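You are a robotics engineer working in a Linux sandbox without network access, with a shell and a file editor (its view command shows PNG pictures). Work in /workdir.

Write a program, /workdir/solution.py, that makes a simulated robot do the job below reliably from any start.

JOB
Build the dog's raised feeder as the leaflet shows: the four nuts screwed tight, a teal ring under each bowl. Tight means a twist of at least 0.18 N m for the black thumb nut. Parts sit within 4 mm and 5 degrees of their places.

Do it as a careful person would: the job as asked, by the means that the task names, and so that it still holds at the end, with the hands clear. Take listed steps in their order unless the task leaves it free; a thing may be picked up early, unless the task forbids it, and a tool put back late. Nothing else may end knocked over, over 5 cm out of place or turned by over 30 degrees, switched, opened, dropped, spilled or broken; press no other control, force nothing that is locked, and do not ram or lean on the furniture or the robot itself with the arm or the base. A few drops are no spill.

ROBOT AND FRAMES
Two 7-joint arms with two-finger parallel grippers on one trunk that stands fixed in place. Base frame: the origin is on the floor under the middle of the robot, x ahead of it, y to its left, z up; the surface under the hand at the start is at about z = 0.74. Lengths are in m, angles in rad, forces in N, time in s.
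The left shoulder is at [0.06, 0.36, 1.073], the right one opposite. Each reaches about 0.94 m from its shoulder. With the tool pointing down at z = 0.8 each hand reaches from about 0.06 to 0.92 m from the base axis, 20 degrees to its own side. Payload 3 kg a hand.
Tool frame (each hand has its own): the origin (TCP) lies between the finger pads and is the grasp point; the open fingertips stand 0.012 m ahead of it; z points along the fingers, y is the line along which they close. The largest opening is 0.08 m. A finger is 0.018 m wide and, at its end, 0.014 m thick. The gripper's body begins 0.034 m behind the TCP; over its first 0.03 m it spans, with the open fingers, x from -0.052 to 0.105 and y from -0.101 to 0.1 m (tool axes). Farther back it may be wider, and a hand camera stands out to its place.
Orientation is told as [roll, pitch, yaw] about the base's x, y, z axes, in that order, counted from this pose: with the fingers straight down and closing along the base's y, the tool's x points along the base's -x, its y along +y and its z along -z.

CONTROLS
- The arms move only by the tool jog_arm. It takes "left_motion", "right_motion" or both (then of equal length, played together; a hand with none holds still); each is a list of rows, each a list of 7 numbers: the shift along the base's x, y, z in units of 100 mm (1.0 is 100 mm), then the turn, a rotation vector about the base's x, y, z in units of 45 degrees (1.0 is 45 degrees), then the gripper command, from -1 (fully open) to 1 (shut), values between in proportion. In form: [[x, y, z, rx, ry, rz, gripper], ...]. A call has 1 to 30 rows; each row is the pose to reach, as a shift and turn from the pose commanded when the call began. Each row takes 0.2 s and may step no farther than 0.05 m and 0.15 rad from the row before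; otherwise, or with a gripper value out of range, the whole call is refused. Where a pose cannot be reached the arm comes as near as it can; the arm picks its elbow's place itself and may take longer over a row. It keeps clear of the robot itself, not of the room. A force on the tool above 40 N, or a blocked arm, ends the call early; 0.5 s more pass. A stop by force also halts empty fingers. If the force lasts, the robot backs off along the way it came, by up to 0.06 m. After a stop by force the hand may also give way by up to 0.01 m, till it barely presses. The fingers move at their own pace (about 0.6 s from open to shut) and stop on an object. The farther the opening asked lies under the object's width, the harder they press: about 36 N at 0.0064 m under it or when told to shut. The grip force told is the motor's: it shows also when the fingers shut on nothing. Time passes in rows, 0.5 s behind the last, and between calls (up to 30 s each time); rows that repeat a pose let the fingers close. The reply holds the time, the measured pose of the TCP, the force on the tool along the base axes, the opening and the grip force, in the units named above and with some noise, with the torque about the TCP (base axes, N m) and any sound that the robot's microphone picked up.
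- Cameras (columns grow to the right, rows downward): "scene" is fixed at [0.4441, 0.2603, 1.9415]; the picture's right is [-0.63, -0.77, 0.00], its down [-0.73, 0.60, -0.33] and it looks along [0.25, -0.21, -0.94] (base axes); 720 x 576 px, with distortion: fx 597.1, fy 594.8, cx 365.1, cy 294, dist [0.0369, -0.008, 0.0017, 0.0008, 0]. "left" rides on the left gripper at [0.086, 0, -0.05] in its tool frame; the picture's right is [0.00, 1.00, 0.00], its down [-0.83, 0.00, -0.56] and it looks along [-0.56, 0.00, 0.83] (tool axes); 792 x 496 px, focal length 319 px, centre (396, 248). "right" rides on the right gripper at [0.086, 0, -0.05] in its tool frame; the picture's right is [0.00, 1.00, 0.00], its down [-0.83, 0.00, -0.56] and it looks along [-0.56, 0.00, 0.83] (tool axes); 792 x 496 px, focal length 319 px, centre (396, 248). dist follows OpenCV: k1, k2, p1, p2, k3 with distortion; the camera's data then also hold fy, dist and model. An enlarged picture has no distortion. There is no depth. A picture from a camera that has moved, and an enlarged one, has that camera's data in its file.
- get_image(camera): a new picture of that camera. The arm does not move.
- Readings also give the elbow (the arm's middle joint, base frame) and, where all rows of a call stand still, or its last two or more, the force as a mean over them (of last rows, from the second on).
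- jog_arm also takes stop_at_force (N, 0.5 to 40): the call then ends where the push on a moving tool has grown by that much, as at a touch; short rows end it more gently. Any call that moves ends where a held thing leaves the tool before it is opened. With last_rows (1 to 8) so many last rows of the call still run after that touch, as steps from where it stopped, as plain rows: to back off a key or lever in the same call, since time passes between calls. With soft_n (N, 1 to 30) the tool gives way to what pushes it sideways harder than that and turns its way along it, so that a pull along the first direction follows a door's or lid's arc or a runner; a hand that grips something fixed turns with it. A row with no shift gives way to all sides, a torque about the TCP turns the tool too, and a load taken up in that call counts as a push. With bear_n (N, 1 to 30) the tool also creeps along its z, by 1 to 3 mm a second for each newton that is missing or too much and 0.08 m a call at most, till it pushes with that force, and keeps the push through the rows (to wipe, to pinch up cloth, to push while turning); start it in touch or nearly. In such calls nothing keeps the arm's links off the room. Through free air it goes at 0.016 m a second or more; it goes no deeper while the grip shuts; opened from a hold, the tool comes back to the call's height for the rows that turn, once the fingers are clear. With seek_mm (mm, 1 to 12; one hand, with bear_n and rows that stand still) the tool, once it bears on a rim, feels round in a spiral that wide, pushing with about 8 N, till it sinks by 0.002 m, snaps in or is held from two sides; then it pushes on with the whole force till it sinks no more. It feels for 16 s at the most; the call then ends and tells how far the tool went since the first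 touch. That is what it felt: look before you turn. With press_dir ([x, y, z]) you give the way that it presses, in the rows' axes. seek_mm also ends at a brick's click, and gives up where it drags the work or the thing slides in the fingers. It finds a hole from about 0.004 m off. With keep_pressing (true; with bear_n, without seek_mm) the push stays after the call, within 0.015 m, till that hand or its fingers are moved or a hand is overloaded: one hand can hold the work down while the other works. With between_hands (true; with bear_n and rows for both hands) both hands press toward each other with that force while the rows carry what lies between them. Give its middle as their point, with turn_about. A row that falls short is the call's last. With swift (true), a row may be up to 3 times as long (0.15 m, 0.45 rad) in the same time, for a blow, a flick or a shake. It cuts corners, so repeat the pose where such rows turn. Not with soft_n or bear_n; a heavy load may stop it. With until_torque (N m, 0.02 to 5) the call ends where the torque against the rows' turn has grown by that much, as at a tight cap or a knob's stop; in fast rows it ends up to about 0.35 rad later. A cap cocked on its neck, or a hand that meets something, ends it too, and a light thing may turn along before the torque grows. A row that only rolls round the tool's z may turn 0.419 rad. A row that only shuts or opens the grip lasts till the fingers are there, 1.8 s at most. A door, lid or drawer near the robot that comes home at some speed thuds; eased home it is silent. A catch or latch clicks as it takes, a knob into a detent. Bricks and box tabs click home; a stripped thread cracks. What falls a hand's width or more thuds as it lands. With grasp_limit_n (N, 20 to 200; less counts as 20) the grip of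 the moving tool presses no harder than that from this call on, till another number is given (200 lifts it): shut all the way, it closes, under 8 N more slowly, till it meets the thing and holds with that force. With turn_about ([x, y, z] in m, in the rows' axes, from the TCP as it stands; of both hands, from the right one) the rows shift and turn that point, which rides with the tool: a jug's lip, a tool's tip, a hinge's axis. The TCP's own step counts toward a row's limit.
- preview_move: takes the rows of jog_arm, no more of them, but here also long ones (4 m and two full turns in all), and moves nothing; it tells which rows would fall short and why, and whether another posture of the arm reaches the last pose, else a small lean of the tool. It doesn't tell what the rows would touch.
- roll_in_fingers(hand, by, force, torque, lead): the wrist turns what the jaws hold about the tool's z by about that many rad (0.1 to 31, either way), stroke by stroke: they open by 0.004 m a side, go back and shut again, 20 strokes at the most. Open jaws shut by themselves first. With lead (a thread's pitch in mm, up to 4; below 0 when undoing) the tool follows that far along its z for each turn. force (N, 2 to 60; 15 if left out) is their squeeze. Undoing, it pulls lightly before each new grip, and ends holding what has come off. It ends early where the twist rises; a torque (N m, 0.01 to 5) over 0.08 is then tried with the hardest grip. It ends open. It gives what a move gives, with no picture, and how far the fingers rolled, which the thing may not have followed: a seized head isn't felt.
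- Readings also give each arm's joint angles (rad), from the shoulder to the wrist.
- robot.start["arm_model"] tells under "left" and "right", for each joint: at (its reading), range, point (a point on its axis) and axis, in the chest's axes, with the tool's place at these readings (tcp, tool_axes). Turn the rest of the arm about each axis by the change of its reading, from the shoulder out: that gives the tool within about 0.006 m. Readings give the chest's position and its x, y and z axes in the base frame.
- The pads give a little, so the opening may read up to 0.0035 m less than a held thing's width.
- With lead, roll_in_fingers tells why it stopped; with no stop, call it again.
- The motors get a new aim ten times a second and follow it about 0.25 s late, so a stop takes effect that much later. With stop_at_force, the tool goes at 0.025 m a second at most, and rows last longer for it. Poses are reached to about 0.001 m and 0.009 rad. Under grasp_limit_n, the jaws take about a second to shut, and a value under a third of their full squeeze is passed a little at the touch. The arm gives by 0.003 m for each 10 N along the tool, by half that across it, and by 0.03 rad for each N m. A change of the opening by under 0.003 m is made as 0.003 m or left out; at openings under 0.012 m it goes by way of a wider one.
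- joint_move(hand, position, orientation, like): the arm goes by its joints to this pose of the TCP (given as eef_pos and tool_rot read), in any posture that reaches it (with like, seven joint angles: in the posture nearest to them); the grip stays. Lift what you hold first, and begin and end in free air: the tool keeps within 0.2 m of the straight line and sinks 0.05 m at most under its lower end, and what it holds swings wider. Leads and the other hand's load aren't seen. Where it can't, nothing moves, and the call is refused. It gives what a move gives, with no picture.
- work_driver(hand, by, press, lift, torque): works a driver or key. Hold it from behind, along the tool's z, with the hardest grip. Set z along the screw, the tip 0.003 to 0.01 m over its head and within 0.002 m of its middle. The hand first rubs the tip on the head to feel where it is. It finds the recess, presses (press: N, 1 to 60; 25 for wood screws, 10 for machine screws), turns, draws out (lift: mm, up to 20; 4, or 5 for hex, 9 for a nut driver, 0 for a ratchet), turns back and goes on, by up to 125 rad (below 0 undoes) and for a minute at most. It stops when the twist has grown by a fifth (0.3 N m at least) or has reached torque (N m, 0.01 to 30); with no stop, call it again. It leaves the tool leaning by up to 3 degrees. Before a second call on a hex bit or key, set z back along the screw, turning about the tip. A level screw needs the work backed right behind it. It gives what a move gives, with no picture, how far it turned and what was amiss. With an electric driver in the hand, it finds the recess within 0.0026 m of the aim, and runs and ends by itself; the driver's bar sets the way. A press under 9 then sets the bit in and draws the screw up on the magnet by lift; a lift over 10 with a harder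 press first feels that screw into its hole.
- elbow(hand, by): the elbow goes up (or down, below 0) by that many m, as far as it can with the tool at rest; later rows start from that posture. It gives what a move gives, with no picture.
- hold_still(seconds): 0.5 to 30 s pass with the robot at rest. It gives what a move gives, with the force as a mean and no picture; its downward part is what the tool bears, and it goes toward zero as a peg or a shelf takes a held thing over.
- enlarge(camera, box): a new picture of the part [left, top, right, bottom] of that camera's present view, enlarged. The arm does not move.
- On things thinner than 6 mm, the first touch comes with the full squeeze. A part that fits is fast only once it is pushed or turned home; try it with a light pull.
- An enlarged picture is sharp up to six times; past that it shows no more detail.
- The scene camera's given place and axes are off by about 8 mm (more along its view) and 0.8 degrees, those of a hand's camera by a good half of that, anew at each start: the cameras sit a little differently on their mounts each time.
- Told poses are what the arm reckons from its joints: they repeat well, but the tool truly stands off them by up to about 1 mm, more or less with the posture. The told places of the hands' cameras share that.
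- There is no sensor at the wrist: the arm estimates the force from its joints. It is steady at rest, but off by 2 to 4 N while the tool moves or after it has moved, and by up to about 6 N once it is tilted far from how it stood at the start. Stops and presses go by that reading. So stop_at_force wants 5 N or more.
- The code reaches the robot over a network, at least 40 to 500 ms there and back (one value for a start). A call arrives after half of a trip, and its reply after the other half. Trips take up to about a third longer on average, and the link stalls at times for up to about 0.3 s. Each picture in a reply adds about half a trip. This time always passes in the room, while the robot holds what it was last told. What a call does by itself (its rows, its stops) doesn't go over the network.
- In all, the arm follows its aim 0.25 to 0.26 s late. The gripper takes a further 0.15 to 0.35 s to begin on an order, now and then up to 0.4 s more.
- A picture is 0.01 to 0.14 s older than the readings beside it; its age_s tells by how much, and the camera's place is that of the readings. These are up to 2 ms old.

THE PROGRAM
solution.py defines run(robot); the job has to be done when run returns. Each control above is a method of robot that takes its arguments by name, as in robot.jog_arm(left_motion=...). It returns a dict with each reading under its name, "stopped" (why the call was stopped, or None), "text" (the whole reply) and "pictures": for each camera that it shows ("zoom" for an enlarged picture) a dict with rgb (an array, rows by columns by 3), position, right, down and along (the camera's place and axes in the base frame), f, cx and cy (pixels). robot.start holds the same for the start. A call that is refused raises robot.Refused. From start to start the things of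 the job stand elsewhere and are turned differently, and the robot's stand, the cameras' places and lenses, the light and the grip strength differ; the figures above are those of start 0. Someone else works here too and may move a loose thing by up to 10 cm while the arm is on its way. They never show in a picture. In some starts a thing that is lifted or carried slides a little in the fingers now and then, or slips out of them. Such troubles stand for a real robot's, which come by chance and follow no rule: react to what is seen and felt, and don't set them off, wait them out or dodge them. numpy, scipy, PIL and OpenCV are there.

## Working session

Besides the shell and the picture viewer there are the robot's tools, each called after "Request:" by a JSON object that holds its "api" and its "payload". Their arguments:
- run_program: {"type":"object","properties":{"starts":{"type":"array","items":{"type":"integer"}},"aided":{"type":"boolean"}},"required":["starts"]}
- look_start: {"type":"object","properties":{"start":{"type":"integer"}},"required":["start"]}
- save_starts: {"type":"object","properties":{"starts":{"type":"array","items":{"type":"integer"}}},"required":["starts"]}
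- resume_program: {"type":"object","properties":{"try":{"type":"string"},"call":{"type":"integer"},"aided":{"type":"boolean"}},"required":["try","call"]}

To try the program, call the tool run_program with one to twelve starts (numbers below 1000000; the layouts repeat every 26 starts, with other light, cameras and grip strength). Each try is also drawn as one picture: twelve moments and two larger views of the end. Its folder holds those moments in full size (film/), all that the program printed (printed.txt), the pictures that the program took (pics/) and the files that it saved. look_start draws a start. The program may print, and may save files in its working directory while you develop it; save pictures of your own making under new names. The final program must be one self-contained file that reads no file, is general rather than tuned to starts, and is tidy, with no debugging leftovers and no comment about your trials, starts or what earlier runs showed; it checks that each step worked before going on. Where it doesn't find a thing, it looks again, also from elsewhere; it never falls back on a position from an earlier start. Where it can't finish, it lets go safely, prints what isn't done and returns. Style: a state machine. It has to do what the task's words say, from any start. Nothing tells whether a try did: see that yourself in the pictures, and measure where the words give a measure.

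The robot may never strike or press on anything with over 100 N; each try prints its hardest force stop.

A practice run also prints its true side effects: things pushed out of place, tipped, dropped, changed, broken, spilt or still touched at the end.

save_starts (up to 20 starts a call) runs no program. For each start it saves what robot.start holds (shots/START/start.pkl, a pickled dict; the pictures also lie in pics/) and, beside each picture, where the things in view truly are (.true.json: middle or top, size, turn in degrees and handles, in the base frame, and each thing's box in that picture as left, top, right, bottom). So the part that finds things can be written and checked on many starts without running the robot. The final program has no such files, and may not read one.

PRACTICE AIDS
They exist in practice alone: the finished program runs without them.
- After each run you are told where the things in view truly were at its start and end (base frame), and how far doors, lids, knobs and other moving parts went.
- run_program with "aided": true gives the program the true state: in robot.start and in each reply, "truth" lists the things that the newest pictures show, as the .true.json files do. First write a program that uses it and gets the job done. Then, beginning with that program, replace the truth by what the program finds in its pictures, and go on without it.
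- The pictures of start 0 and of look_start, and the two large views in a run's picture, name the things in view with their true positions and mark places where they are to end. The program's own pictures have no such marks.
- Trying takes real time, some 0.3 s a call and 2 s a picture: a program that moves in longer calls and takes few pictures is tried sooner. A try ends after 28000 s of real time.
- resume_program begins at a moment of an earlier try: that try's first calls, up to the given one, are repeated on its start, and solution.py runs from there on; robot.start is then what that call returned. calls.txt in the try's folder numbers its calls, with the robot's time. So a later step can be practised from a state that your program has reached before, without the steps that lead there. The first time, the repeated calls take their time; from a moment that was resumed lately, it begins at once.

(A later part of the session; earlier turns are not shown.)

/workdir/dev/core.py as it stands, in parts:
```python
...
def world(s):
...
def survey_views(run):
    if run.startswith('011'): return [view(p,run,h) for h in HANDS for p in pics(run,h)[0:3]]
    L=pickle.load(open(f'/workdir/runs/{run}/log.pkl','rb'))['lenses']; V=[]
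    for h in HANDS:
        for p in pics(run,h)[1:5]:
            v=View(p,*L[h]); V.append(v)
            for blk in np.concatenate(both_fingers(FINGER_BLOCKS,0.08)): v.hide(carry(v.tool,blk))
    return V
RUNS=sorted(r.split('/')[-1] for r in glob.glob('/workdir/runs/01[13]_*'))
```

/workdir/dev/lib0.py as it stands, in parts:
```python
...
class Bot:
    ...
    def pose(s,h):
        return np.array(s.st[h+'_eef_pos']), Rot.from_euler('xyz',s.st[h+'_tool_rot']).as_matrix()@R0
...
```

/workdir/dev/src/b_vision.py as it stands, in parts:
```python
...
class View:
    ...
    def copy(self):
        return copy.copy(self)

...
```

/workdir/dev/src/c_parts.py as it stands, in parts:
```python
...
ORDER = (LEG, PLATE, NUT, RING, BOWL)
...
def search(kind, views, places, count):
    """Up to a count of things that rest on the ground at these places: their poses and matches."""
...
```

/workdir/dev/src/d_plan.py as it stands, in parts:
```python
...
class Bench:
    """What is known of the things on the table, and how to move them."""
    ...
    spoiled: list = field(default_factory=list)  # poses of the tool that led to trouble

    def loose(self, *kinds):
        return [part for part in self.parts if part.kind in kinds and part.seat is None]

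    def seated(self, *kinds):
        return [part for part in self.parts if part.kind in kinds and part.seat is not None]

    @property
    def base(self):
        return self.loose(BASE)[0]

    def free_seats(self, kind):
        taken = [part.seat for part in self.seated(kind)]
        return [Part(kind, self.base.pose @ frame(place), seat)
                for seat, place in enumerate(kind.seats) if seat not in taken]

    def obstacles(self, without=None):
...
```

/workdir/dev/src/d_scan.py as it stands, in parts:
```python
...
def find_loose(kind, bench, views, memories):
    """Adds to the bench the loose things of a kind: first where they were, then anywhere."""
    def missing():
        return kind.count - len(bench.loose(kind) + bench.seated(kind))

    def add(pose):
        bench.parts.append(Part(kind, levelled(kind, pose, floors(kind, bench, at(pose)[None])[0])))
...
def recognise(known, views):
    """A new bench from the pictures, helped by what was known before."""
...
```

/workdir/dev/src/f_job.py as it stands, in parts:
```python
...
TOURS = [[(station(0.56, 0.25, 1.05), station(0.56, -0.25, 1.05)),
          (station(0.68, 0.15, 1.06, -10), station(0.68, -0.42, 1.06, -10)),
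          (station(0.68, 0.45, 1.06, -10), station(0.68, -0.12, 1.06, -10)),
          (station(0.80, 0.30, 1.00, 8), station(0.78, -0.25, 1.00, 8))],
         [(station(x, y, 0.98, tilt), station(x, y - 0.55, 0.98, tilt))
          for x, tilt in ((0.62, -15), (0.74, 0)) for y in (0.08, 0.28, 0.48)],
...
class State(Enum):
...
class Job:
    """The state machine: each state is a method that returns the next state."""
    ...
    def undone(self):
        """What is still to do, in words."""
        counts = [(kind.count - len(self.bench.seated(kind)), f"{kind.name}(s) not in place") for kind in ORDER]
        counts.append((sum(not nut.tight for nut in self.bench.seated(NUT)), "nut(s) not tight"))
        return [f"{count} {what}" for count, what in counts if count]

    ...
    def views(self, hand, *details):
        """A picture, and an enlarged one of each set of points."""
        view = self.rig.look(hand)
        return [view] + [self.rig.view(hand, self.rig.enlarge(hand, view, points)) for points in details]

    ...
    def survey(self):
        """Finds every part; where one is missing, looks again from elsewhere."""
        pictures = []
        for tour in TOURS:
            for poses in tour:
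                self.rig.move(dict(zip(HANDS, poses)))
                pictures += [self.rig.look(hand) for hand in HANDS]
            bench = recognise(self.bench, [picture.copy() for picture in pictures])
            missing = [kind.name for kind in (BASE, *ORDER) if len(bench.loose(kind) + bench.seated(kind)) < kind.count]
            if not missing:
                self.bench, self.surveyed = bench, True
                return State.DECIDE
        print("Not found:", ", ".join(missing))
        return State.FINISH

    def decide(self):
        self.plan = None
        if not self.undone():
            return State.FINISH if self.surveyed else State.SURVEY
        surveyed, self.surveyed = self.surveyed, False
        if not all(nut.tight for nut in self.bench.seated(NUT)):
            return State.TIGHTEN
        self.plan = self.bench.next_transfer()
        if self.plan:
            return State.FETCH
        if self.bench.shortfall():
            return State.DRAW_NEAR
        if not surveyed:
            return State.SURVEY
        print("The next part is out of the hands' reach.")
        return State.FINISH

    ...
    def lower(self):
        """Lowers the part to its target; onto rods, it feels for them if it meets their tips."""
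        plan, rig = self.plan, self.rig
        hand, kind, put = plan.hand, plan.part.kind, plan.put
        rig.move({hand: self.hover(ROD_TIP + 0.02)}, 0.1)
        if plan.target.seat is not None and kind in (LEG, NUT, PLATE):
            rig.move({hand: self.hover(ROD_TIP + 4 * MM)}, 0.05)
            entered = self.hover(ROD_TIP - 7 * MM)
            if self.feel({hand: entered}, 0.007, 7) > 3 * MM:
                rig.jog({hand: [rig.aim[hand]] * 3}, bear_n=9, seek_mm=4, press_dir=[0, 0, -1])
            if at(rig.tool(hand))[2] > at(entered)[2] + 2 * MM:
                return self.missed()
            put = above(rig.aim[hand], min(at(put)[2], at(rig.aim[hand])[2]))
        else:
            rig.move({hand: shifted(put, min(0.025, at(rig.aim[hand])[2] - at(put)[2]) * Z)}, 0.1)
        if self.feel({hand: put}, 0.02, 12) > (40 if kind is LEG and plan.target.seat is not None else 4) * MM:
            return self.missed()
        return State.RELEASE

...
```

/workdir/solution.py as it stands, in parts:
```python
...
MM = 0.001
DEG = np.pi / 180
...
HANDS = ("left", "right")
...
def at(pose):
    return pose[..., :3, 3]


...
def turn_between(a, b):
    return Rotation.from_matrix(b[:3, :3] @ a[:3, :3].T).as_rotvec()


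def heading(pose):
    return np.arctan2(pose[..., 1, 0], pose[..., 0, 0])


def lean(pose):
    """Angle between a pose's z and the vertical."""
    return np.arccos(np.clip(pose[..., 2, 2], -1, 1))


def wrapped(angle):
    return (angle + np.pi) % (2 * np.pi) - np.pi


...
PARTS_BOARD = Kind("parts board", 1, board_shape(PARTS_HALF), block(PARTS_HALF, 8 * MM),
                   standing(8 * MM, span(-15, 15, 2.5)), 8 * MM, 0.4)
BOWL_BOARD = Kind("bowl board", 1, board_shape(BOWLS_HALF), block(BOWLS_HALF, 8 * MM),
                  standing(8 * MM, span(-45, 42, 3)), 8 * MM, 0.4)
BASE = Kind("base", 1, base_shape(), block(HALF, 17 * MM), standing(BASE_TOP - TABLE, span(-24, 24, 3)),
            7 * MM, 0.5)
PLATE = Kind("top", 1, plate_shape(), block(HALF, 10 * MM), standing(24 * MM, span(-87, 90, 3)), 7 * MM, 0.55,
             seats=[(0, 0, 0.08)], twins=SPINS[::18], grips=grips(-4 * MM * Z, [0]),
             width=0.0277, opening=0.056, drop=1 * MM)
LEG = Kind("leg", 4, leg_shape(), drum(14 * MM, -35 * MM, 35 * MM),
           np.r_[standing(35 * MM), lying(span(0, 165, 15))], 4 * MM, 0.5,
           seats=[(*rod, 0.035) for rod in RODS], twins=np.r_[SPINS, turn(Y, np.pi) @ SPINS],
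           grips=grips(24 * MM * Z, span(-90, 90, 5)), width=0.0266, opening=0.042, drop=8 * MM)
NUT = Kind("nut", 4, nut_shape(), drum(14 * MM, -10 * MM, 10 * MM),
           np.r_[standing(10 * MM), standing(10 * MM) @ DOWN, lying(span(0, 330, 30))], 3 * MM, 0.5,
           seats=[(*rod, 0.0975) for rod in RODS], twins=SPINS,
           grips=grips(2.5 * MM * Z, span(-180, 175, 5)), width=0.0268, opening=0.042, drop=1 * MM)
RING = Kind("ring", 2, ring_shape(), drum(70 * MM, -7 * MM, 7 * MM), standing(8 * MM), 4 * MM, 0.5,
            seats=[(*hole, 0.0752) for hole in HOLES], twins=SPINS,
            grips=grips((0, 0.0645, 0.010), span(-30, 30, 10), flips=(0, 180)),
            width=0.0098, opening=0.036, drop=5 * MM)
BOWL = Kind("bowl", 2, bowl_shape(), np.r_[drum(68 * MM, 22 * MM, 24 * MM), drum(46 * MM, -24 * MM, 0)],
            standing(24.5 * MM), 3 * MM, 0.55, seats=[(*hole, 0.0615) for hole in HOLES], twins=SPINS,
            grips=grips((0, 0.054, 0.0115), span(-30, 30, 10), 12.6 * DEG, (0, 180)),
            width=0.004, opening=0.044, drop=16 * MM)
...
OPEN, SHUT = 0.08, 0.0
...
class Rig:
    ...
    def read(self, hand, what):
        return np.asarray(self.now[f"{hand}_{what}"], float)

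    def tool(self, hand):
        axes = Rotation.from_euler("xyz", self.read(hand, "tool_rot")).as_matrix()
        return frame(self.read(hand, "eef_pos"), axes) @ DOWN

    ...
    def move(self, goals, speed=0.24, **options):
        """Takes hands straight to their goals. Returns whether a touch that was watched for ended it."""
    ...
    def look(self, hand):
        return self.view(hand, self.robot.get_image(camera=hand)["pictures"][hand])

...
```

```bash
cd /workdir/dev && df -h /workdir | tail -1 && python - <<'E'
p='src/f_job.py'; s=open(p).read()
a=s.index('        pictures = []\n        for tour in TOURS'); b=s.index('    def decide(self)')
s=s[:a]+'''        pictures, self.rig.jaws = [], dict.fromkeys(HANDS, OPEN)
        for tour in TOURS:
            for poses in tour:
                self.rig.move(dict(zip(HANDS, poses)))
                pictures += [self.rig.look(hand) for hand in HANDS]
            bench = recognise(self.bench, [picture.copy() for picture in pictures])
            if not any(map(bench.missing, (PARTS_BOARD, BOWL_BOARD, BASE, *ORDER))):
                break
        missing = [kind.name for kind in (BASE, *ORDER) if bench.missing(kind)]
        if missing:
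            print("Not found:", ", ".join(missing))
            return State.FINISH
        self.bench, self.surveyed = bench, True
        return State.DECIDE

'''+s[b:]
s=s.replace("at(entered)[2] + 2 * MM","at(entered)[2] + 3 * MM")
open(p,'w').write(s)
p='src/d_plan.py'; s=open(p).read()
s=s.replace('''    @property
    def base(self):''','''    def missing(self, kind):
        return kind.count - len(self.loose(kind) + self.seated(kind))

    @property
    def base(self):''')
open(p,'w').write(s)
p='src/d_scan.py'; s=open(p).read()
s=s.replace('''    def missing():
        return kind.count - len(bench.loose(kind) + bench.seated(kind))

''','').replace("missing()","bench.missing(kind)")
open(p,'w').write(s)
E
cat > z_dev.py <<'E'


# ---- dev wrapper
import pickle, time, traceback
SKIP_SCREW = True
_N={BASE:'feeder base',PLATE:'feeder top',LEG:'white leg',NUT:'black thumb nut',RING:'teal ring',BOWL:'small steel bowl',PARTS_BOARD:'grey parts board',BOWL_BOARD:'grey bowl board'}
class Spy:
    def __init__(s,r): s.r=r; s.start=r.start; s.Refused=r.Refused; s.truth=[]; s.n={}; s.f=open('log.txt','w'); s.clock=0; s.rec=[]; s.calls=0; s.elb={h:[9,-9,9] for h in HANDS}
    def log(s,*a): print(*a,file=s.f,flush=True)
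    def __getattr__(s,name):
        def call(**k):
            r=getattr(s.r,name)(**k); s.calls+=1; s.clock=r.get('clock',s.clock)
            for c in r.get('pictures',{}): s.n[c]=s.n.get(c,0)+1
            if name=='get_image' and r.get('truth'): s.truth=r['truth']
            for h in HANDS:
                if h+'_elbow' in r: e=r[h+'_elbow']; E=s.elb[h]; s.elb[h]=[min(E[0],e[1]),max(E[1],e[1]),min(E[2],e[2])]
            if name in('jog_arm','roll_in_fingers','joint_move'):
                std=('clock','left_','right_','chest',"left joints allow","right joints allow")
                x=[l[:110] for l in r['text'].split('\n') if l and not l.startswith(std)]
                if x: s.log('     |',s.calls,name,' ; '.join(x),{h[0]:(np.round(r[h+'_eef_pos'],4).tolist(),r[h+'_contact_force']) for h in HANDS if h+'_motion' in k or k.get('hand')==h})
            return r
        return call
def _off(kind,pose):
    c=at(pose)+pose[:3,2]*{BASE:0.0394,PLATE:-0.005}.get(kind,0)
    T=[t for t in SPY.truth if t['name']==_N[kind]]
    if not T: return 'no truth'
    t=min(T,key=lambda t:norm(t['centre']-c)); o='err %s tilt %s/%.1f'%(((c-t['centre'])*1e3).round(1),t['tilt'],lean(pose)/DEG)
    return o+(' dyaw %.1f'%(wrapped(4*(heading(pose)-t['yaw']*DEG))/4/DEG) if kind.slab else '')
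def _wrap(name,after,owner=None):
    f=getattr(owner,name) if owner else globals()[name]
    def g(*a,**k):
        r=f(*a,**k); after(r,*a,**k); return r
    setattr(owner,name,g) if owner else globals().__setitem__(name,g)
LAST={}
_wrap('fit',lambda r,*a,**k:LAST.update(found=round(r[1],2),pose=r[0]))
_wrap('match',lambda r,*a,**k:LAST.update(match=round(float(r.max()),2) if len(r) else 0))
_wrap('settle',lambda r,kind,pose,views,firm=False:firm and SPY.log('   part',kind.name,'score %.2f'%r[1],'moved',((at(r[0])-at(pose))*1e3).round(1),_off(kind,r[0])))
_wrap('find_hold',lambda r,kind,hold,views:SPY.log('   hold',kind.name,LAST['found'],'NONE' if r is None else ('moved %s rot %s '%(((at(r)-at(hold))*1e3).round(1),(turn_between(hold,r)/DEG).round(1))+_off(kind,views[0].tool@r)),'| planned',_off(kind,views[0].tool@hold)))
_wrap('find_seated',lambda r,kind,seat,views:(len(views)<4 or r is not None) and SPY.log('   seated',kind.name,r is not None,LAST['found'],LAST['match'],((at(LAST['pose'])-at(seat))*1e3).round(1),_off(kind,LAST['pose'])))
_wrap('track_frame',lambda r,job,*a:SPY.log('   frame',LAST['found'],'moved',((at(job.bench.base.pose)-at(inv(r)@job.bench.base.pose))*1e3).round(1),'%.2f'%(heading(r)/DEG),_off(BASE,job.bench.base.pose)),Job)
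_wrap('calibrate',lambda r,rig,h:SPY.log('   cal',h,round(r,2)),Rig)
_wrap('feel',lambda r,job,goals,*a:r>0.002 and SPY.log('   feel short %.1f'%(r*1e3)),Job)
_wrap('recognise',lambda r,known,views:SPY.log('   found',len(views),' '.join('%s%s(%d,%d,%d%s)'%(p.kind.name[0] if not p.kind.slab else p.kind.name[:2].upper(),'' if p.seat is None else p.seat,*(at(p.pose)*1e3).round(),',L%d'%(lean(p.pose)/DEG) if lean(p.pose)>.01 else '') for p in r.parts)))
def _pack(p): return (p.kind.name,p.pose,p.seat,p.tight)
def _state(name):
    f=getattr(Job,name)
    def g(job):
        pl=job.plan; t=time.time()
        SPY.rec.append(dict(state=name,n=dict(SPY.n),calls=SPY.calls,lenses=dict(job.rig.lenses),parts=[_pack(p) for p in job.bench.parts],width={h:float(job.rig.read(h,'width')) for h in HANDS},plan=pl and dict(hand=pl.hand,part=_pack(pl.part),target=_pack(pl.target),pick=pl.pick,hold=pl.hold,put=pl.put)))
        pickle.dump(SPY.rec,open('rec.pkl','wb'))
        if name=='fetch': SPY.log('FETCH t%.0f c%d'%(SPY.clock,SPY.calls),pl.hand,pl.part.kind.name,at(pl.part.pose).round(3),'->',pl.target.seat,at(pl.target.pose).round(3),'cost %.1f tilt %.0f'%(pl.cost,np.arccos(min(1,-pl.pick[2,2]))/DEG))
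        elif name not in('decide','carry','lower','release'): SPY.log(name.upper(),'t%.0f c%d'%(SPY.clock,SPY.calls))
        try: return f(job)
        except (Trouble,SPY.Refused) as e: SPY.log('TROUBLE',name,e,'t%.0f c%d'%(SPY.clock,SPY.calls)); raise
        except Exception: SPY.log('CRASH',traceback.format_exc()); raise
    setattr(Job,name,g)
for _s in State: _state(_s.name.lower())
if SKIP_SCREW:
    def _skip(job):
        for n in job.bench.seated(NUT): n.tight=True
        return State.DECIDE
    Job.tighten=_skip
def run(robot):
    global SPY
    SPY=Spy(robot); job=Job(SPY); job.run()
    SPY.log('END t%.0f c%d'%(SPY.clock,SPY.calls),job.undone(),'troubles',job.troubles,'elbows',{h:np.round(e,2).tolist() for h,e in SPY.elb.items()})
E
cat > build.sh <<'E'
#!/bin/bash
# build.sh final | dev | skip
cd /workdir
cat dev/src/*.py > solution.py
case $1 in
 dev) sed 's/^SKIP_SCREW = True/SKIP_SCREW = False/' dev/z_dev.py >> solution.py;;
 skip) cat dev/z_dev.py >> solution.py;;
esac
python -m pyflakes solution.py 2>/dev/null; python -c "import ast;ast.parse(open('/workdir/solution.py').read())"; wc -l solution.py
E
chmod +x build.sh; ./build.sh skip; export OMP_NUM_THREADS=1 OPENBLAS_NUM_THREADS=1; cat > t_rec.py <<'E'
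from core import *
import time,sys
from multiprocessing import Pool
def one(run):
    V=survey_views(run); t=time.time(); B=recognise(Bench(),[v.copy() for v in V]); t1=time.time()-t
    W=world(int(run.split('start')[1])); o=[]
    t=time.time(); B2=recognise(B,[v.copy() for v in V]); t2=time.time()-t
    for b in (B,B2):
        e={}
        for p in b.parts:
            d=min((w for w in W if w.kind is p.kind),key=lambda w:norm(at(w.pose)-at(p.pose))); e[p.kind.name]=max(e.get(p.kind.name,0),norm(at(d.pose)-at(p.pose))*1e3)
        o.append('%d '%len(b.parts)+' '.join('%.0f'%v for v in e.values()))
    return '%s %.0fs %.0fs '%(run,t1,t2)+' | '.join(o)
cv2.setNumThreads(1)
for l in Pool(2).imap(one,RUNS): print(l,flush=True)
E
timeout 500 python t_rec.py
```

```text
/dev/vda        252G  2.0G   80G   3% /
1551 solution.py
011_start31 20s 2s 16 1 1 2 2 0 1 4 1 | 16 1 1 2 2 0 1 4 1
011_start37 20s 2s 16 1 1 1 2 1 2 3 2 | 16 1 1 1 2 1 2 3 2
011_start40 19s 2s 16 2 1 2 2 1 3 4 2 | 16 2 1 2 2 1 3 4 2
011_start46 18s 2s 16 2 1 3 2 1 3 4 2 | 16 2 1 3 2 1 1 4 3
013_start53 25s 2s 16 1 1 1 1 0 0 1 1 | 16 1 1 1 1 0 0 1 1
013_start55 26s 3s 16 4 1 4 3 1 2 6 5 | 16 4 1 4 3 1 2 6 5
013_start57 26s 2s 16 1 1 2 2 0 1 2 1 | 16 1 1 2 2 0 1 2 1
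013_start58 24s 2s 16 1 0 1 2 0 1 2 2 | 16 1 0 1 2 0 1 2 2
013_start60 23s 2s 16 2 1 2 3 1 2 5 3 | 16 2 1 2 3 1 2 5 3
013_start64 25s 2s 16 1 1 2 2 1 2 1 2 | 16 1 1 2 2 1 2 1 2
013_start66 25s 3s 16 2 1 4 2 0 2 3 2 | 16 2 1 3 2 0 1 3 2
013_start71 25s 2s 16 2 3 3 3 2 3 4 3 | 16 2 3 3 3 2 3 4 3
013_start72 22s 2s 16 0 1 1 1 1 1 3 2 | 16 0 1 1 1 1 1 3 2
013_start73 21s 2s 16 2 0 3 2 0 2 1 2 | 16 2 0 3 2 0 2 2 2
013_start75 23s 2s 16 1 1 2 2 1 1 3 1 | 16 1 1 2 2 1 1 3 1
013_start77 20s 2s 16 1 1 1 2 1 1 1 2 | 16 1 1 1 2 1 1 1 2
```

Request:
{"api": "run_program", "payload": {"starts": [0,29,37,46], "aided": true}}

```text
start 0: the program ran to its end; ended at 513 s after 311 calls; force stops 0; side effects: none; picture: runs/014_start0/film.png
truly, at the start (base frame, m): feeder base middle [0.765, 0.085, 0.8], turned -90.0 degrees; feeder top middle [0.763, 0.483, 0.767], turned 0.0 degrees; white leg middle [0.903, 0.35, 0.783], turned -180.0 degrees; white leg middle [0.911, 0.233, 0.775], turned 175.0 degrees; white leg middle [0.708, 0.343, 0.783], turned -98.0 degrees; white leg middle [0.554, 0.305, 0.775], turned -89.0 degrees; teal ring middle [0.605, -0.254, 0.755], turned 96.0 degrees; small steel bowl middle [0.846, -0.197, 0.772], turned -1.0 degrees; teal ring middle [0.646, -0.444, 0.754], turned -67.0 degrees; small steel bowl middle [0.851, -0.407, 0.772], turned 162.0 degrees; black thumb nut middle [0.566, 0.234, 0.75], turned 178.0 degrees; black thumb nut middle [0.621, 0.142, 0.75], turned 121.0 degrees; black thumb nut middle [0.794, 0.352, 0.758], turned -176.0 degrees; black thumb nut middle [0.631, 0.226, 0.75], turned 25.0 degrees; grey bowl board middle [0.745, -0.275, 0.744], turned -90.0 degrees
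truly, at the end (base frame, m): feeder base middle [0.726, 0.085, 0.8], turned -90.0 degrees; feeder top middle [0.726, 0.085, 0.836], turned 90.0 degrees; white leg middle [0.796, 0.245, 0.796], turned 161.0 degrees; white leg middle [0.657, -0.075, 0.796], turned 122.0 degrees; white leg middle [0.654, 0.245, 0.796], turned -98.0 degrees; white leg middle [0.797, -0.074, 0.796], turned -125.0 degrees; teal ring middle [0.605, -0.254, 0.755], turned 96.0 degrees; small steel bowl middle [0.846, -0.197, 0.772], turned -1.0 degrees; teal ring middle [0.646, -0.444, 0.754], turned -67.0 degrees; small steel bowl middle [0.851, -0.407, 0.772], turned 162.0 degrees; black thumb nut middle [0.657, -0.075, 0.858], turned 159.0 degrees; black thumb nut middle [0.797, -0.074, 0.858], turned 100.0 degrees; black thumb nut middle [0.655, 0.245, 0.858], turned -172.0 degrees; black thumb nut middle [0.835, 0.331, 0.758], turned 25.0 degrees
release: the nut does not sit in its place
Not found: base, leg, top, nut, ring, bowl
Not done: 1 nut(s) not in place
Not done: 2 ring(s) not in place
Not done: 2 bowl(s) not in place
Not done: 1 nut(s) not tight

start 29: the program ran to its end; ended at 649 s after 384 calls; force stops 0; side effects: none; picture: runs/014_start29/film.png
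truly, at the start (base frame, m): feeder base middle [0.765, 0.135, 0.8], turned -90.0 degrees; feeder top middle [0.763, 0.533, 0.767], turned 0.0 degrees; white leg middle [0.903, 0.4, 0.783], turned 180.0 degrees; white leg middle [0.72, 0.405, 0.783], turned 113.0 degrees; white leg middle [0.94, 0.341, 0.783], turned -26.0 degrees; white leg middle [0.768, 0.365, 0.783], turned 180.0 degrees; teal ring middle [0.665, -0.182, 0.755], turned -79.0 degrees; small steel bowl middle [0.876, -0.154, 0.772], turned -8.0 degrees; teal ring middle [0.642, -0.393, 0.754], turned 129.0 degrees; small steel bowl middle [0.827, -0.311, 0.772], turned 90.0 degrees; black thumb nut middle [0.934, 0.221, 0.75], turned -62.0 degrees; black thumb nut middle [0.576, 0.258, 0.75], turned 10.0 degrees; black thumb nut middle [0.631, 0.306, 0.75], turned 71.0 degrees; black thumb nut middle [0.568, 0.31, 0.75], turned -16.0 degrees; grey bowl board middle [0.749, -0.233, 0.744], turned -90.0 degrees; grey parts board middle [0.763, 0.485, 0.751], turned 0.0 degrees
truly, at the end (base frame, m): feeder base middle [0.702, 0.138, 0.8], turned -90.0 degrees; feeder top middle [0.702, 0.139, 0.836], turned 90.0 degrees; white leg middle [0.772, 0.298, 0.796], turned 160.0 degrees; white leg middle [0.631, 0.298, 0.796], turned 94.0 degrees; white leg middle [0.772, -0.021, 0.796], turned -43.0 degrees; white leg middle [0.634, -0.023, 0.796], turned 149.0 degrees; teal ring middle [0.702, 0.217, 0.836], turned -49.0 degrees; small steel bowl middle [0.702, 0.219, 0.822], turned 27.0 degrees; teal ring middle [0.704, 0.06, 0.836], turned 179.0 degrees; small steel bowl middle [0.704, 0.058, 0.822], turned 127.0 degrees; black thumb nut middle [0.633, -0.022, 0.858], turned 99.0 degrees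; black thumb nut middle [0.631, 0.298, 0.858], turned -10.0 degrees; black thumb nut middle [0.771, 0.299, 0.858], turned 138.0 degrees; black thumb nut middle [0.773, -0.021, 0.858], turned -57.0 degrees
Not found: base, leg, top, nut, ring, bowl

start 37: the program ran to its end; ended at 805 s after 379 calls; force stops 0; side effects: none; picture: runs/014_start37/film.png
truly, at the start (base frame, m): feeder base middle [0.765, 0.085, 0.8], turned -90.0 degrees; feeder top middle [0.763, 0.483, 0.767], turned 0.0 degrees; white leg middle [0.903, 0.35, 0.783], turned 180.0 degrees; white leg middle [0.858, 0.315, 0.783], turned 180.0 degrees; white leg middle [0.948, 0.188, 0.775], turned -61.0 degrees; white leg middle [0.799, 0.345, 0.783], turned 173.0 degrees; teal ring middle [0.667, -0.197, 0.755], turned 90.0 degrees; small steel bowl middle [0.843, -0.18, 0.772], turned 88.0 degrees; teal ring middle [0.634, -0.414, 0.754], turned -64.0 degrees; small steel bowl middle [0.857, -0.408, 0.772], turned 154.0 degrees; black thumb nut middle [0.552, 0.3, 0.753], turned 93.0 degrees; black thumb nut middle [0.615, 0.202, 0.75], turned -92.0 degrees; black thumb nut middle [0.586, 0.251, 0.75], turned -91.0 degrees; black thumb nut middle [0.62, 0.071, 0.75], turned -5.0 degrees; grey bowl board middle [0.745, -0.275, 0.744], turned -90.0 degrees
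truly, at the end (base frame, m): feeder base middle [0.727, 0.084, 0.8], turned -89.0 degrees; feeder top middle [0.727, 0.083, 0.836], turned 91.0 degrees; white leg middle [0.796, 0.245, 0.796], turned 158.0 degrees; white leg middle [0.659, -0.077, 0.796], turned 114.0 degrees; white leg middle [0.799, -0.075, 0.796], turned -80.0 degrees; white leg middle [0.654, 0.243, 0.796], turned 163.0 degrees; teal ring middle [0.726, 0.163, 0.836], turned 119.0 degrees; small steel bowl middle [0.726, 0.162, 0.822], turned 106.0 degrees; teal ring middle [0.727, 0.005, 0.836], turned -22.0 degrees; small steel bowl middle [0.728, 0.004, 0.822], turned -174.0 degrees; black thumb nut middle [0.799, -0.075, 0.858], turned 26.0 degrees; black thumb nut middle [0.655, 0.243, 0.858], turned -151.0 degrees; black thumb nut middle [0.795, 0.245, 0.858], turned -87.0 degrees; black thumb nut middle [0.659, -0.077, 0.858], turned -8.0 degrees
Not found: base, leg, top, nut, ring, bowl

start 46: the program ran to its end; ended at 463 s after 234 calls; force stops 0; side effects: none; picture: runs/014_start46/film.png
truly, at the start (base frame, m): feeder base middle [0.765, 0.185, 0.8], turned -90.0 degrees; feeder top middle [0.76, 0.587, 0.767], turned 0.0 degrees; white leg middle [0.901, 0.455, 0.783], turned -180.0 degrees; white leg middle [0.944, 0.308, 0.775], turned 164.0 degrees; white leg middle [0.549, 0.355, 0.753], turned 171.0 degrees; white leg middle [0.6, 0.326, 0.775], turned -28.0 degrees; teal ring middle [0.667, -0.097, 0.755], turned 90.0 degrees; small steel bowl middle [0.823, -0.136, 0.772], turned 86.0 degrees; teal ring middle [0.667, -0.253, 0.755], turned 90.0 degrees; small steel bowl middle [0.858, -0.341, 0.771], turned -66.0 degrees; black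 thumb nut middle [0.926, 0.256, 0.75], turned 85.0 degrees; black thumb nut middle [0.669, 0.468, 0.758], turned -3.0 degrees; black thumb nut middle [0.605, 0.24, 0.75], turned 86.0 degrees; black thumb nut middle [0.593, 0.443, 0.758], turned 12.0 degrees; grey bowl board middle [0.745, -0.175, 0.744], turned -90.0 degrees; grey parts board middle [0.76, 0.539, 0.751], turned 0.0 degrees
truly, at the end (base frame, m): feeder base middle [0.707, 0.186, 0.8], turned -90.0 degrees; feeder top middle [0.707, 0.187, 0.836], turned 90.0 degrees; white leg middle [0.635, 0.026, 0.796], turned 141.0 degrees; white leg middle [0.776, 0.026, 0.796], turned 144.0 degrees; white leg middle [0.779, 0.346, 0.796], turned -88.0 degrees; white leg middle [0.639, 0.347, 0.796], turned -29.0 degrees; teal ring middle [0.667, -0.097, 0.755], turned 90.0 degrees; small steel bowl middle [0.823, -0.136, 0.772], turned 86.0 degrees; teal ring middle [0.667, -0.253, 0.755], turned 90.0 degrees; small steel bowl middle [0.858, -0.341, 0.771], turned -66.0 degrees; black thumb nut middle [0.857, 0.441, 0.758], turned 154.0 degrees; black thumb nut middle [0.669, 0.468, 0.758], turned -3.0 degrees; black thumb nut middle [0.693, 0.436, 0.758], turned 76.0 degrees; black thumb nut middle [0.639, 0.346, 0.858], turned -3.0 degrees
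release: the nut does not sit in its place
Not found: leg, top, nut
Not done: 3 nut(s) not in place
Not done: 2 ring(s) not in place
Not done: 2 bowl(s) not in place
Not done: 1 nut(s) not tight
```

```bash
cd /workdir/runs; cut -c1-210 014_start29/log.txt
```

```text
CALIBRATE t0 c0
   cal left 0.9
   cal right 0.84
SURVEY t0 c6
   found 8 BA(765,136,761) TO(763,533,772) b(876,-152,772) b(827,-308,772) r(665,-179,756) r(644,-391,753,L5) PA(763,485,748) BO(750,-231,748) l(720,405,783) l(768,365,783) l(903,400,783) l(937,341,783) n(568,3
FETCH t12 c18 left nut [0.576 0.258 0.75 ] -> None [0.6   0.398 0.758] cost 2.0 tilt 0
   part nut score 0.90 moved [ 0.2  0.2 -0.2] err [-0.2  0.4 -0.2] tilt 0/0.1
   hold nut 0.37 moved [-1.9 -0.1  0.8] rot [ 0.1 -2.5 -0. ] err [ 0.5 -0.7 -0.7] tilt 1/2.7 | planned err [-0.4  0.9  0.1] tilt 1/0.2
   part nut score 0.85 moved [-1.8  3.9  0.2] err [0.1 0.2 0.2] tilt 0/0.0
FETCH t72 c38 left leg [0.768 0.365 0.783] -> 2 [ 0.695 -0.024  0.796] cost 2.1 tilt 0
   part leg score 0.85 moved [-0.2  0.2  0.2] err [-0.1  0.2  0.2] tilt 0/0.2
   hold leg 0.73 moved [-0.8  0.1  0.2] rot [ 0.1  1.  -0. ] err [-0.   0.5  0.8] tilt 0/1.1 | planned err [-0.7  1.   0.9] tilt 0/0.1
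   frame 0.49 moved [-0.  -0.8  0. ] 0.00 err [-0.5  0.5  0. ] tilt 0/0.0 dyaw 0.0
   frame 0.51 moved [ 0.1 -0.2  0. ] -0.06 err [-0.4  0.2  0. ] tilt 0/0.0 dyaw -0.0
   seated leg True 0.86 0.94 [ 0.6 -0.2  0.9] err [0.2 0.1 0.5] tilt 0/0.3
FETCH t105 c59 left leg [0.72  0.405 0.783] -> 0 [0.695 0.295 0.796] cost 2.1 tilt 0
   part leg score 0.89 moved [-0.5 -0.3  0.3] err [-0.1  0.   0.3] tilt 0/0.3
   hold leg 0.39 moved [-0.9 -0.1  0.1] rot [-0.   1.2 -0. ] err [0.2 0.5 0.3] tilt 1/0.9 | planned err [-0.7  0.5  0.5] tilt 1/0.4
   frame 0.6 moved [ 0.1  0.1 -0. ] -0.05 err [-0.3  0.3  0. ] tilt 0/0.0 dyaw -0.1
   frame 0.61 moved [ 0.2  0.1 -0. ] 0.06 err [-0.1  0.4 -0. ] tilt 0/0.0 dyaw -0.0
   seated leg True 0.93 0.95 [0.1 0.4 0.6] err [0.  0.8 0.2] tilt 0/0.3
FETCH t138 c80 left leg [0.903 0.4   0.783] -> 1 [0.835 0.295 0.796] cost 3.1 tilt 20
   part leg score 0.92 moved [ 0.1 -0.1  0.3] err [-0.2 -0.   0.3] tilt 0/0.4
   hold leg 0.25 moved [-0.3  0.   0.4] rot [ 0.1 -0.3 -0. ] err [-0.3  0.2 -0.1] tilt 0/0.2 | planned err [-0.7  0.2  0.2] tilt 0/0.1
   frame 0.45 moved [-0.3 -0.1  0. ] -0.03 err [-0.4  0.3  0. ] tilt 0/0.0 dyaw -0.0
   frame 0.56 moved [ 0.  0. -0.] -0.03 err [-0.4  0.3  0. ] tilt 0/0.0 dyaw -0.1
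   seated leg True 0.89 0.94 [-0.1 -0.1  0.9] err [-0.3  0.2  0.5] tilt 0/0.4
FETCH t169 c101 left leg [0.937 0.341 0.783] -> 3 [ 0.834 -0.025  0.796] cost 4.1 tilt 30
   part leg score 0.42 moved [2.6 0.4 0.3] err [-0.5  0.2  0.3] tilt 0/0.4
   hold leg 0.65 moved [-0.6  0.1  0.7] rot [-0.2 -0.8  0.1] err [-0.8  0.4  0. ] tilt 0/0.9 | planned err [-1.6  0.7  0.3] tilt 0/0.1
   frame 0.38 moved [ 0.2  0.  -0. ] -0.19 err [-0.2  0.4 -0. ] tilt 0/0.0 dyaw -0.3
   frame 0.36 moved [-0.6 -0.1 -0. ] 0.44 err [-0.9  0.3 -0. ] tilt 0/0.0 dyaw 0.2
   seated leg True 0.83 0.92 [-0.9  0.6  0.9] err [-0.3  1.1  0.5] tilt 0/0.1
FETCH t201 c122 left nut [0.631 0.306 0.75 ] -> None [0.884 0.38  0.758] cost 4.5 tilt 20
   part nut score 0.82 moved [ 0.2 -0.1 -0.4] err [ 0.2 -0.3 -0.4] tilt 0/0.4
   hold nut 0.32 moved [ 0.   0.1 -0.2] rot [-0.1 -1.5  0. ] err [-0.3  1.3 -0.3] tilt 0/1.5 | planned err [-0.2  1.2 -0.4] tilt 0/0.1
   part nut score 0.94 moved [-0.9  0.1  0. ] err [0.1 0.3 0. ] tilt 0/0.1
DRAW_NEAR t230 c141
   frame 0.57 moved [0.5 1.  0. ] -0.19 err [-0.4  1.3  0. ] tilt 0/0.0 dyaw -0.0
   frame 0.53 moved [ 0.4  2.  -0. ] -0.13 err [-0.7  1.3  0. ] tilt 0/0.0 dyaw -0.1
FETCH t251 c153 left nut [0.931 0.222 0.75 ] -> None [0.648 0.398 0.758] cost 9.7 tilt 40
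   part nut score 0.91 moved [ 2.9 -1.1  0.4] err [ 0.2 -0.   0.4] tilt 0/0.1
   hold nut 0.71 moved [ 0.3  0.1 -0.3] rot [-0.1 -0.8 -0.1] err [0.2 0.2 0.5] tilt 0/1.0 | planned err [0.3 0.1 0.1] tilt 0/0.2
   part nut score 0.80 moved [0.3 0.4 0.3] err [0.5 0.7 0.3] tilt 0/0.0
FETCH t288 c173 left top [0.763 0.533 0.772] -> 0 [0.705 0.138 0.841] cost 1.3 tilt 0
   part top score 0.87 moved [ 0.3  0.4 -0.1] err [ 0.5  0.4 -0.1] tilt 0/0.1 dyaw 0.1
   hold top 0.89 moved [-0.6 -0.   0.3] rot [ 0.1 -0.2  0.1] err [-0.7  1.   0.3] tilt 0/0.3 dyaw 0.0 | planned err [-1.3  1.   0.6] tilt 0/0.1 dyaw 0.1
   frame 0.36 moved [ 0.  -0.9 -0. ] -0.02 err [-0.7  0.4 -0. ] tilt 0/0.0 dyaw -0.2
   frame 0.53 moved [ 0.1  0.4 -0. ] 0.09 err [-0.6  0.9 -0. ] tilt 0/0.0 dyaw -0.1
   seated top True 0.7 0.63 [-0.   0.   0.4] err [-0.6  0.9  0. ] tilt 0/0.3 dyaw -0.1
FETCH t319 c192 left nut [0.598 0.402 0.758] -> 0 [0.636 0.298 0.858] cost 2.2 tilt 0
   part nut score 0.94 moved [-0.  -0.  -0.1] err [ 0.1  0.2 -0.1] tilt 0/0.0
   hold nut 0.3 NONE | planned err [0.2 0.3 0.8] tilt 0/0.1
   frame 0.52 moved [0.2 0.3 0. ] 0.05 err [-0.4  1.1  0. ] tilt 0/0.0 dyaw -0.0
     | 208 jog_arm stopped in row 8 (left hand): the force on the tool changed by as much as was asked; the commanded pose now li {'l': ([0.6355, 0.2982, 0.8756], [0.8, 0.3, 1.9])}
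   feel short 7.1
     | 209 jog_arm the left tool went since the first touch: [-0.0042, 0.0005, 0.0] ; stopped in row 3 (left hand): it sank and bears again, or is held from two sides; the commanded pose is now th {'l': ([0.631
   frame 0.51 moved [-2.8  1.7  0. ] 0.77 err [-0.2  1.9  0. ] tilt 0/0.0 dyaw -0.2
   seated nut True 0.34 0.95 [ 2.4 -1.  -1.9] err [ 2.  -0.1 -1.8] tilt 0/3.2
FETCH t355 c214 left nut [0.649 0.399 0.758] -> 2 [ 0.635 -0.021  0.858] cost 2.1 tilt 0
   part nut score 0.94 moved [-0.2  0.1 -0.1] err [ 0.3  0.9 -0.1] tilt 0/0.1
   hold nut 0.65 moved [-1.5  0.1  0.2] rot [-0.1 -2.  -0. ] err [ 0.2 -0.3 -0.2] tilt 0/2.0 | planned err [-0.2  1.2  0.1] tilt 0/0.1
   frame 0.42 moved [-0.3 -0.4 -0. ] -0.09 err [-0.5  1.4  0. ] tilt 0/0.0 dyaw -0.3
     | 230 jog_arm stopped in row 9 (left hand): the force on the tool changed by as much as was asked; the commanded pose now li {'l': ([0.6347, -0.0202, 0.8777], [1.5, 0.4, 0.3])}
   feel short 6.9
     | 231 jog_arm the left tool went since the first touch: [-0.0014, -0.0014, -0.011] ; stopped in row 3 (left hand): it sank and bears again, or is held from two sides; the commanded pose is now th {'l': ([0
   frame 0.6 moved [0.3 0.3 0. ] -0.39 err [-0.2  1.8  0. ] tilt 0/0.0 dyaw 0.3
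   seated nut True 0.53 0.68 [ 0.3 -1.9 -1.2] err [-0.1 -0.4 -1.1] tilt 0/1.8
FETCH t388 c236 left nut [0.883 0.38  0.758] -> 1 [0.772 0.3   0.858] cost 2.5 tilt 15
   part nut score 0.94 moved [-0.1  0.1  0. ] err [0.  0.4 0. ] tilt 0/0.1
   hold nut 0.63 moved [-0.7  0.1  0.3] rot [-0.1 -1.6  0. ] err [0.6 0.1 0.2] tilt 0/1.6 | planned err [-0.2  0.2  0.3] tilt 0/0.1
   frame 0.47 moved [-0.3 -0.1  0. ] 0.19 err [-0.5  1.7  0. ] tilt 0/0.0 dyaw 0.5
     | 252 jog_arm stopped in row 9 (left hand): the force on the tool changed by as much as was asked; the commanded pose now li {'l': ([0.7713, 0.3004, 0.88], [1.5, -0.9, 0.1])}
   feel short 7.4
     | 253 jog_arm the left tool went since the first touch: [0.0002, -0.0017, -0.011] ; stopped in row 3 (left hand): it sank and bears again, or is held from two sides; the commanded pose is now th {'l': ([0.
   frame 0.73 moved [ 0.1  0.1 -0. ] 0.13 err [0.6 1.8 0. ] tilt 0/0.0 dyaw 0.6
   seated nut True 0.53 0.81 [ 1.3 -1.1 -1.2] err [ 1.2  0.4 -1.1] tilt 0/0.8
FETCH t421 c258 left nut [0.568 0.31  0.75 ] -> 3 [ 0.774 -0.019  0.858] cost 4.3 tilt 25
   part nut score 0.91 moved [-0.6  0.6 -0.1] err [-0.8  0.9 -0.1] tilt 0/0.5
   hold nut 0.39 moved [-0.9 -0.   0.4] rot [ 0.1  2.3 -0. ] err [-0.2  0.6  0.6] tilt 0/2.2 | planned err [-1.1  1.1  0.6] tilt 0/0.1
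   frame 0.45 moved [ 0.5 -0.6  0. ] -0.12 err [1.1 1.1 0. ] tilt 0/0.0 dyaw 0.5
     | 274 jog_arm stopped in row 9 (left hand): the force on the tool changed by as much as was asked; the commanded pose now li {'l': ([0.7738, -0.0197, 0.8779], [0.0, -1.4, 2.0])}
   feel short 7.5
     | 275 jog_arm the left tool went since the first touch: [-0.0013, -0.0017, -0.011] ; stopped in row 3 (left hand): it sank and bears again, or is held from two sides; the commanded pose is now th {'l': ([0
   frame 0.88 moved [-0.5  0.2  0. ] 0.06 err [0.6 1.3 0. ] tilt 0/0.0 dyaw 0.5
   seated nut True 0.54 0.8 [-0.3 -1.5 -0.9] err [ 0.7 -0.5 -0.8] tilt 0/1.4
FETCH t453 c280 right ring [ 0.644 -0.391  0.753] -> 1 [0.703 0.061 0.836] cost 3.3 tilt 6
   part ring score 0.91 moved [-0.6 -0.6  0.2] err [ 1.1  1.9 -0.8] tilt 6/5.7
   hold ring 0.61 moved [1.2 0.6 1. ] rot [-0.4 -0.3  0.4] err [ 0.7  1.5 -0.1] tilt 1/0.6 | planned err [2.  1.8 0.9] tilt 1/0.1
   frame 0.66 moved [-0.1  1.3  0. ] 0.06 err [0.5 2.7 0. ] tilt 0/0.0 dyaw 0.6
   frame 0.67 moved [-0.   0.4  0. ] -0.11 err [0.4 3.1 0. ] tilt 0/0.0 dyaw 0.5
   seated ring True 0.39 0.52 [0.6 0.4 1.3] err [ 0.7  1.5 -6.9] tilt 6/1.2
FETCH t484 c297 left ring [ 0.665 -0.179  0.756] -> 0 [0.702 0.219 0.836] cost 3.4 tilt 10
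   part ring score 0.89 moved [-0.2 -1.5 -0.6] err [0.1 1.  0.4] tilt 0/0.2
   hold ring 0.58 moved [-0.3 -0.7  1.2] rot [0.5 0.  0.1] err [-0.6  0.6  1.1] tilt 0/0.4 | planned err [-0.5  1.5  2.2] tilt 0/0.2
   frame 0.49 moved [ 0.4 -2.1  0. ] -0.17 err [0.8 1.  0. ] tilt 0/0.0 dyaw 0.3
   frame 0.7 moved [-1.9 -0.6 -0. ] 0.23 err [-1.1  0.4  0. ] tilt 0/0.0 dyaw 0.5
   seated ring True 0.79 0.98 [2.4 1.3 0.2] err [-0.4  0.7  0. ] tilt 0/0.3
FETCH t517 c314 right bowl [ 0.827 -0.308  0.772] -> 1 [0.702 0.06  0.822] cost 2.4 tilt 13
   part bowl score 0.93 moved [ 0.2 -1.1 -0.4] err [0.5 1.8 0.1] tilt 0/0.2
   hold bowl 0.86 moved [-1.7  1.5  1. ] rot [-0.5  0.3  0.2] err [ 1.4  1.6 -0.9] tilt 1/0.5 | planned err [ 2.  -0.4  0.5] tilt 1/0.2
   frame 0.76 moved [1.6 2.2 0. ] -0.10 err [0.5 2.6 0. ] tilt 0/0.0 dyaw 0.4
   frame 0.9 moved [-0.6 -0.1 -0. ] 0.17 err [-0.1  2.6  0. ] tilt 0/0.0 dyaw 0.6
   seated bowl True 0.92 0.93 [ 1.9 -2.8 -0. ] err [0.6 1.8 0.1] tilt 0/0.1
FETCH t547 c331 right bowl [ 0.876 -0.152  0.772] -> 0 [0.701 0.219 0.822] cost 2.6 tilt 13
   part bowl score 0.89 moved [ 0.7 -1.1 -0.3] err [0.7 1.4 0.2] tilt 0/0.0
   hold bowl 0.79 moved [-1.3  1.6  1.6] rot [-0.8  0.2  0.3] err [ 0.7  2.4 -0.5] tilt 1/0.9 | planned err [2.3 1.6 1.4] tilt 1/0.2
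   frame 1.0 moved [1. 0. 0.] 0.08 err [0.9 2.6 0. ] tilt 0/0.0 dyaw 0.7
   frame 0.99 moved [-0.3 -0.7  0. ] 0.02 err [0.6 1.8 0. ] tilt 0/0.0 dyaw 0.7
   seated bowl True 0.81 0.93 [0.7 1.3 0.6] err [0.3 0.1 0.7] tilt 0/0.4
SURVEY t572 c347
   found 8 
   found 20 
   found 24 
FINISH t629 c383
END t649 c384 [] troubles 0 elbows {'left': [0.16, 0.46, 1.01], 'right': [-0.38, -0.16, 1.15]}
```

```bash
cd /workdir/runs; cat > /workdir/dev/odd.py <<'E'
import sys,re,glob
# prints only the noteworthy lines of the logs
def vec(l,key):
    m=re.search(key+r' \[([^\]]*)\]',l); return [float(x) for x in m.group(1).split()] if m else [0,0,0]
for f in sorted(sum((glob.glob(f'/workdir/runs/{a}*/log.txt') for a in sys.argv[1:]),[])):
    print('==',f.split('/')[-2]); head=None; seeks=0
    for l in open(f):
        l=l.rstrip(); w=l.split(); odd=False
        if not w: continue
        if l.startswith(('FETCH','DRAW','TIGHTEN')): head=l; continue
        e=max(map(abs,vec(l,'err')))
        if w[0]=='part': odd=float(l.split('score ')[1].split()[0])<0.6 or e>2.5 or max(map(abs,vec(l,'moved')))>6
        elif w[0]=='hold': odd=e>2.5 or max(map(abs,vec(l,'moved')))>3.5 or max(map(abs,vec(l,'rot')))>5
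        elif w[0]=='frame': odd=float(w[1])<0.36 or e>3 or max(map(abs,vec(l,'moved')))>4
        elif w[0]=='seated': odd='False' in l or e>3
        elif w[0]=='|': odd=not any(k in l for k in ('as much as was asked','since the first touch','fingers rolled'))
        elif w[0]=='feel': odd=not(head and ' nut ' in head and float(w[2])<9)
        elif w[0]=='cal': odd=float(w[2])<0.7
        elif w[0]=='found': odd=len(w)!=18
        elif w[0] in('CALIBRATE','SURVEY','FINISH','RECOVER'): pass
        else: odd=True
        if odd:
            if head: print(head[:110]); head=None
            print(l[:200])
E
python /workdir/dev/odd.py 014_start0 014_start37 014_start46
```

```text
== 014_start0
FETCH t71 c38 left leg [0.71  0.343 0.783] -> 0 [0.696 0.245 0.796] cost 2.2 tilt 0
   part leg score 0.52 moved [-0.5  0.   0.5] err [ 1.  -0.5  0.5] tilt 0/0.2
FETCH t105 c60 right leg [0.555 0.303 0.775] -> 3 [ 0.837 -0.075  0.796] cost 2.6 tilt 15
   feel short 48.7
   feel short 48.4
FETCH t197 c122 left leg [0.902 0.349 0.783] -> 1 [0.834 0.245 0.796] cost 2.8 tilt 20
   feel short 47.8
FETCH t254 c165 left leg [0.911 0.233 0.775] -> 2 [ 0.657 -0.076  0.796] cost 3.7 tilt 30
   part leg score 0.49 moved [ 1.1 -1.9  1.3] err [ 1.1 -2.   1.3] tilt 0/0.3
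FETCH t286 c187 left top [0.764 0.482 0.772] -> 0 [0.726 0.084 0.841] cost 1.3 tilt 0
   feel short 6.8
FETCH t379 c250 left nut [0.794 0.351 0.758] -> 0 [0.655 0.244 0.858] cost 2.3 tilt 0
   hold nut 0.42 moved [-2.8 -0.3  1.4] rot [0.1 2.1 0. ] err [ 2.2 -3.2 -1.6] tilt 0/2.0 | planned err [ 1.1 -0.7 -0.2] tilt 0/0.2
   feel short 6.0
   seated nut False 0.43 1.0 [ 2.  -4.4 -6.4] err [ 3.3 -5.4 -6.3] tilt 0/0.7
TROUBLE release the nut does not sit in its place t413 c273
   found 8 BA(726,85,761) b(846,-197,772) b(852,-406,772) r(606,-254,756) r(647,-444,753,L6) PA(763,435,748) BO(746,-275,748) n(836,330,758)
   found 20
   found 24
END t513 c311 ['1 nut(s) not in place', '2 ring(s) not in place', '2 bowl(s) not in place', '1 nut(s) not tight'] troubles 1 elbows {'left': [0.19, 0.43, 1.08], 'right': [-0.4, -0.12, 1.11]}
== 014_start37
FETCH t131 c58 left leg [0.799 0.344 0.783] -> 0 [0.695 0.244 0.796] cost 2.1 tilt 0
   feel short 48.6
FETCH t188 c89 left leg [0.857 0.314 0.783] -> 2 [ 0.695 -0.076  0.796] cost 2.6 tilt 5
   feel short 7.3
FETCH t305 c144 left leg [0.946 0.187 0.775] -> 3 [ 0.8   -0.076  0.796] cost 8.2 tilt 45
   part leg score 0.51 moved [1.8 1.4 0.3] err [-0.1  0.4  0.3] tilt 0/0.3
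   frame 0.34 moved [-0.2  0.8 -0. ] 0.03 err [ 0.2 -0.1  0. ] tilt 0/0.0 dyaw 0.5
   frame 0.31 moved [ 0.3 -0.1  0. ] 0.05 err [ 0.4 -0.2  0. ] tilt 0/0.0 dyaw 0.6
FETCH t350 c166 left top [0.764 0.482 0.772] -> 0 [0.728 0.084 0.841] cost 1.3 tilt 0
   feel short 6.7
FETCH t442 c209 left nut [0.636 0.346 0.758] -> 0 [0.655 0.241 0.858] cost 2.0 tilt 0
   seated nut True 0.33 0.97 [ 3.2 -2.  -4.8] err [ 1.6 -2.7 -4.7] tilt 0/2.4
FETCH t682 c326 right bowl [ 0.842 -0.181  0.772] -> 0 [0.726 0.16  0.822] cost 2.6 tilt 13
   found 8
   found 20
   found 24
END t805 c379 [] troubles 0 elbows {'left': [0.16, 0.46, 1.03], 'right': [-0.44, -0.1, 1.11]}
== 014_start46
FETCH t167 c92 left leg [0.941 0.308 0.775] -> 3 [0.776 0.025 0.796] cost 4.3 tilt 35
   part leg score 0.52 moved [ 2.4  0.3 -0.2] err [-0.8  0.4 -0.2] tilt 0/0.3
   feel short 6.9
   frame 0.34 moved [ 0.4 -0.5 -0. ] 0.05 err [-0.6  0.8  0. ] tilt 0/0.0 dyaw -0.4
FETCH t280 c155 left top [0.76  0.587 0.772] -> 0 [0.707 0.185 0.841] cost 1.3 tilt 0
   frame 0.33 moved [0.2 0.5 0. ] 0.11 err [-0.   0.7  0. ] tilt 0/0.0 dyaw -0.5
FETCH t313 c174 left nut [0.593 0.444 0.758] -> 0 [0.638 0.348 0.858] cost 2.0 tilt 0
   seated nut False 0.36 0.96 [ 2.9 -3.4 -5.1] err [ 2.2 -1.4 -5. ] tilt 0/3.8
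TROUBLE release the nut does not sit in its place t347 c196
   found 8
   found 20 BA(706,187,761) b(821,-134,772) b(858,-339,770,L10) r(666,-96,756) r(666,-251,756) PA(760,539,748) BO(745,-173,748) n(669,469,758) n(692,436,758) n(857,441,758)
   found 24 BA(706,187,761) b(822,-134,772) b(858,-339,770,L10) r(666,-96,756) r(666,-252,756) PA(760,540,748) BO(745,-173,748) n(669,469,758) n(692,436,758) n(857,441,758)
END t463 c234 ['3 nut(s) not in place', '2 ring(s) not in place', '2 bowl(s) not in place', '1 nut(s) not tight'] troubles 1 elbows {'left': [0.23, 0.48, 1.02], 'right': [-0.39, -0.22, 1.21]}
```

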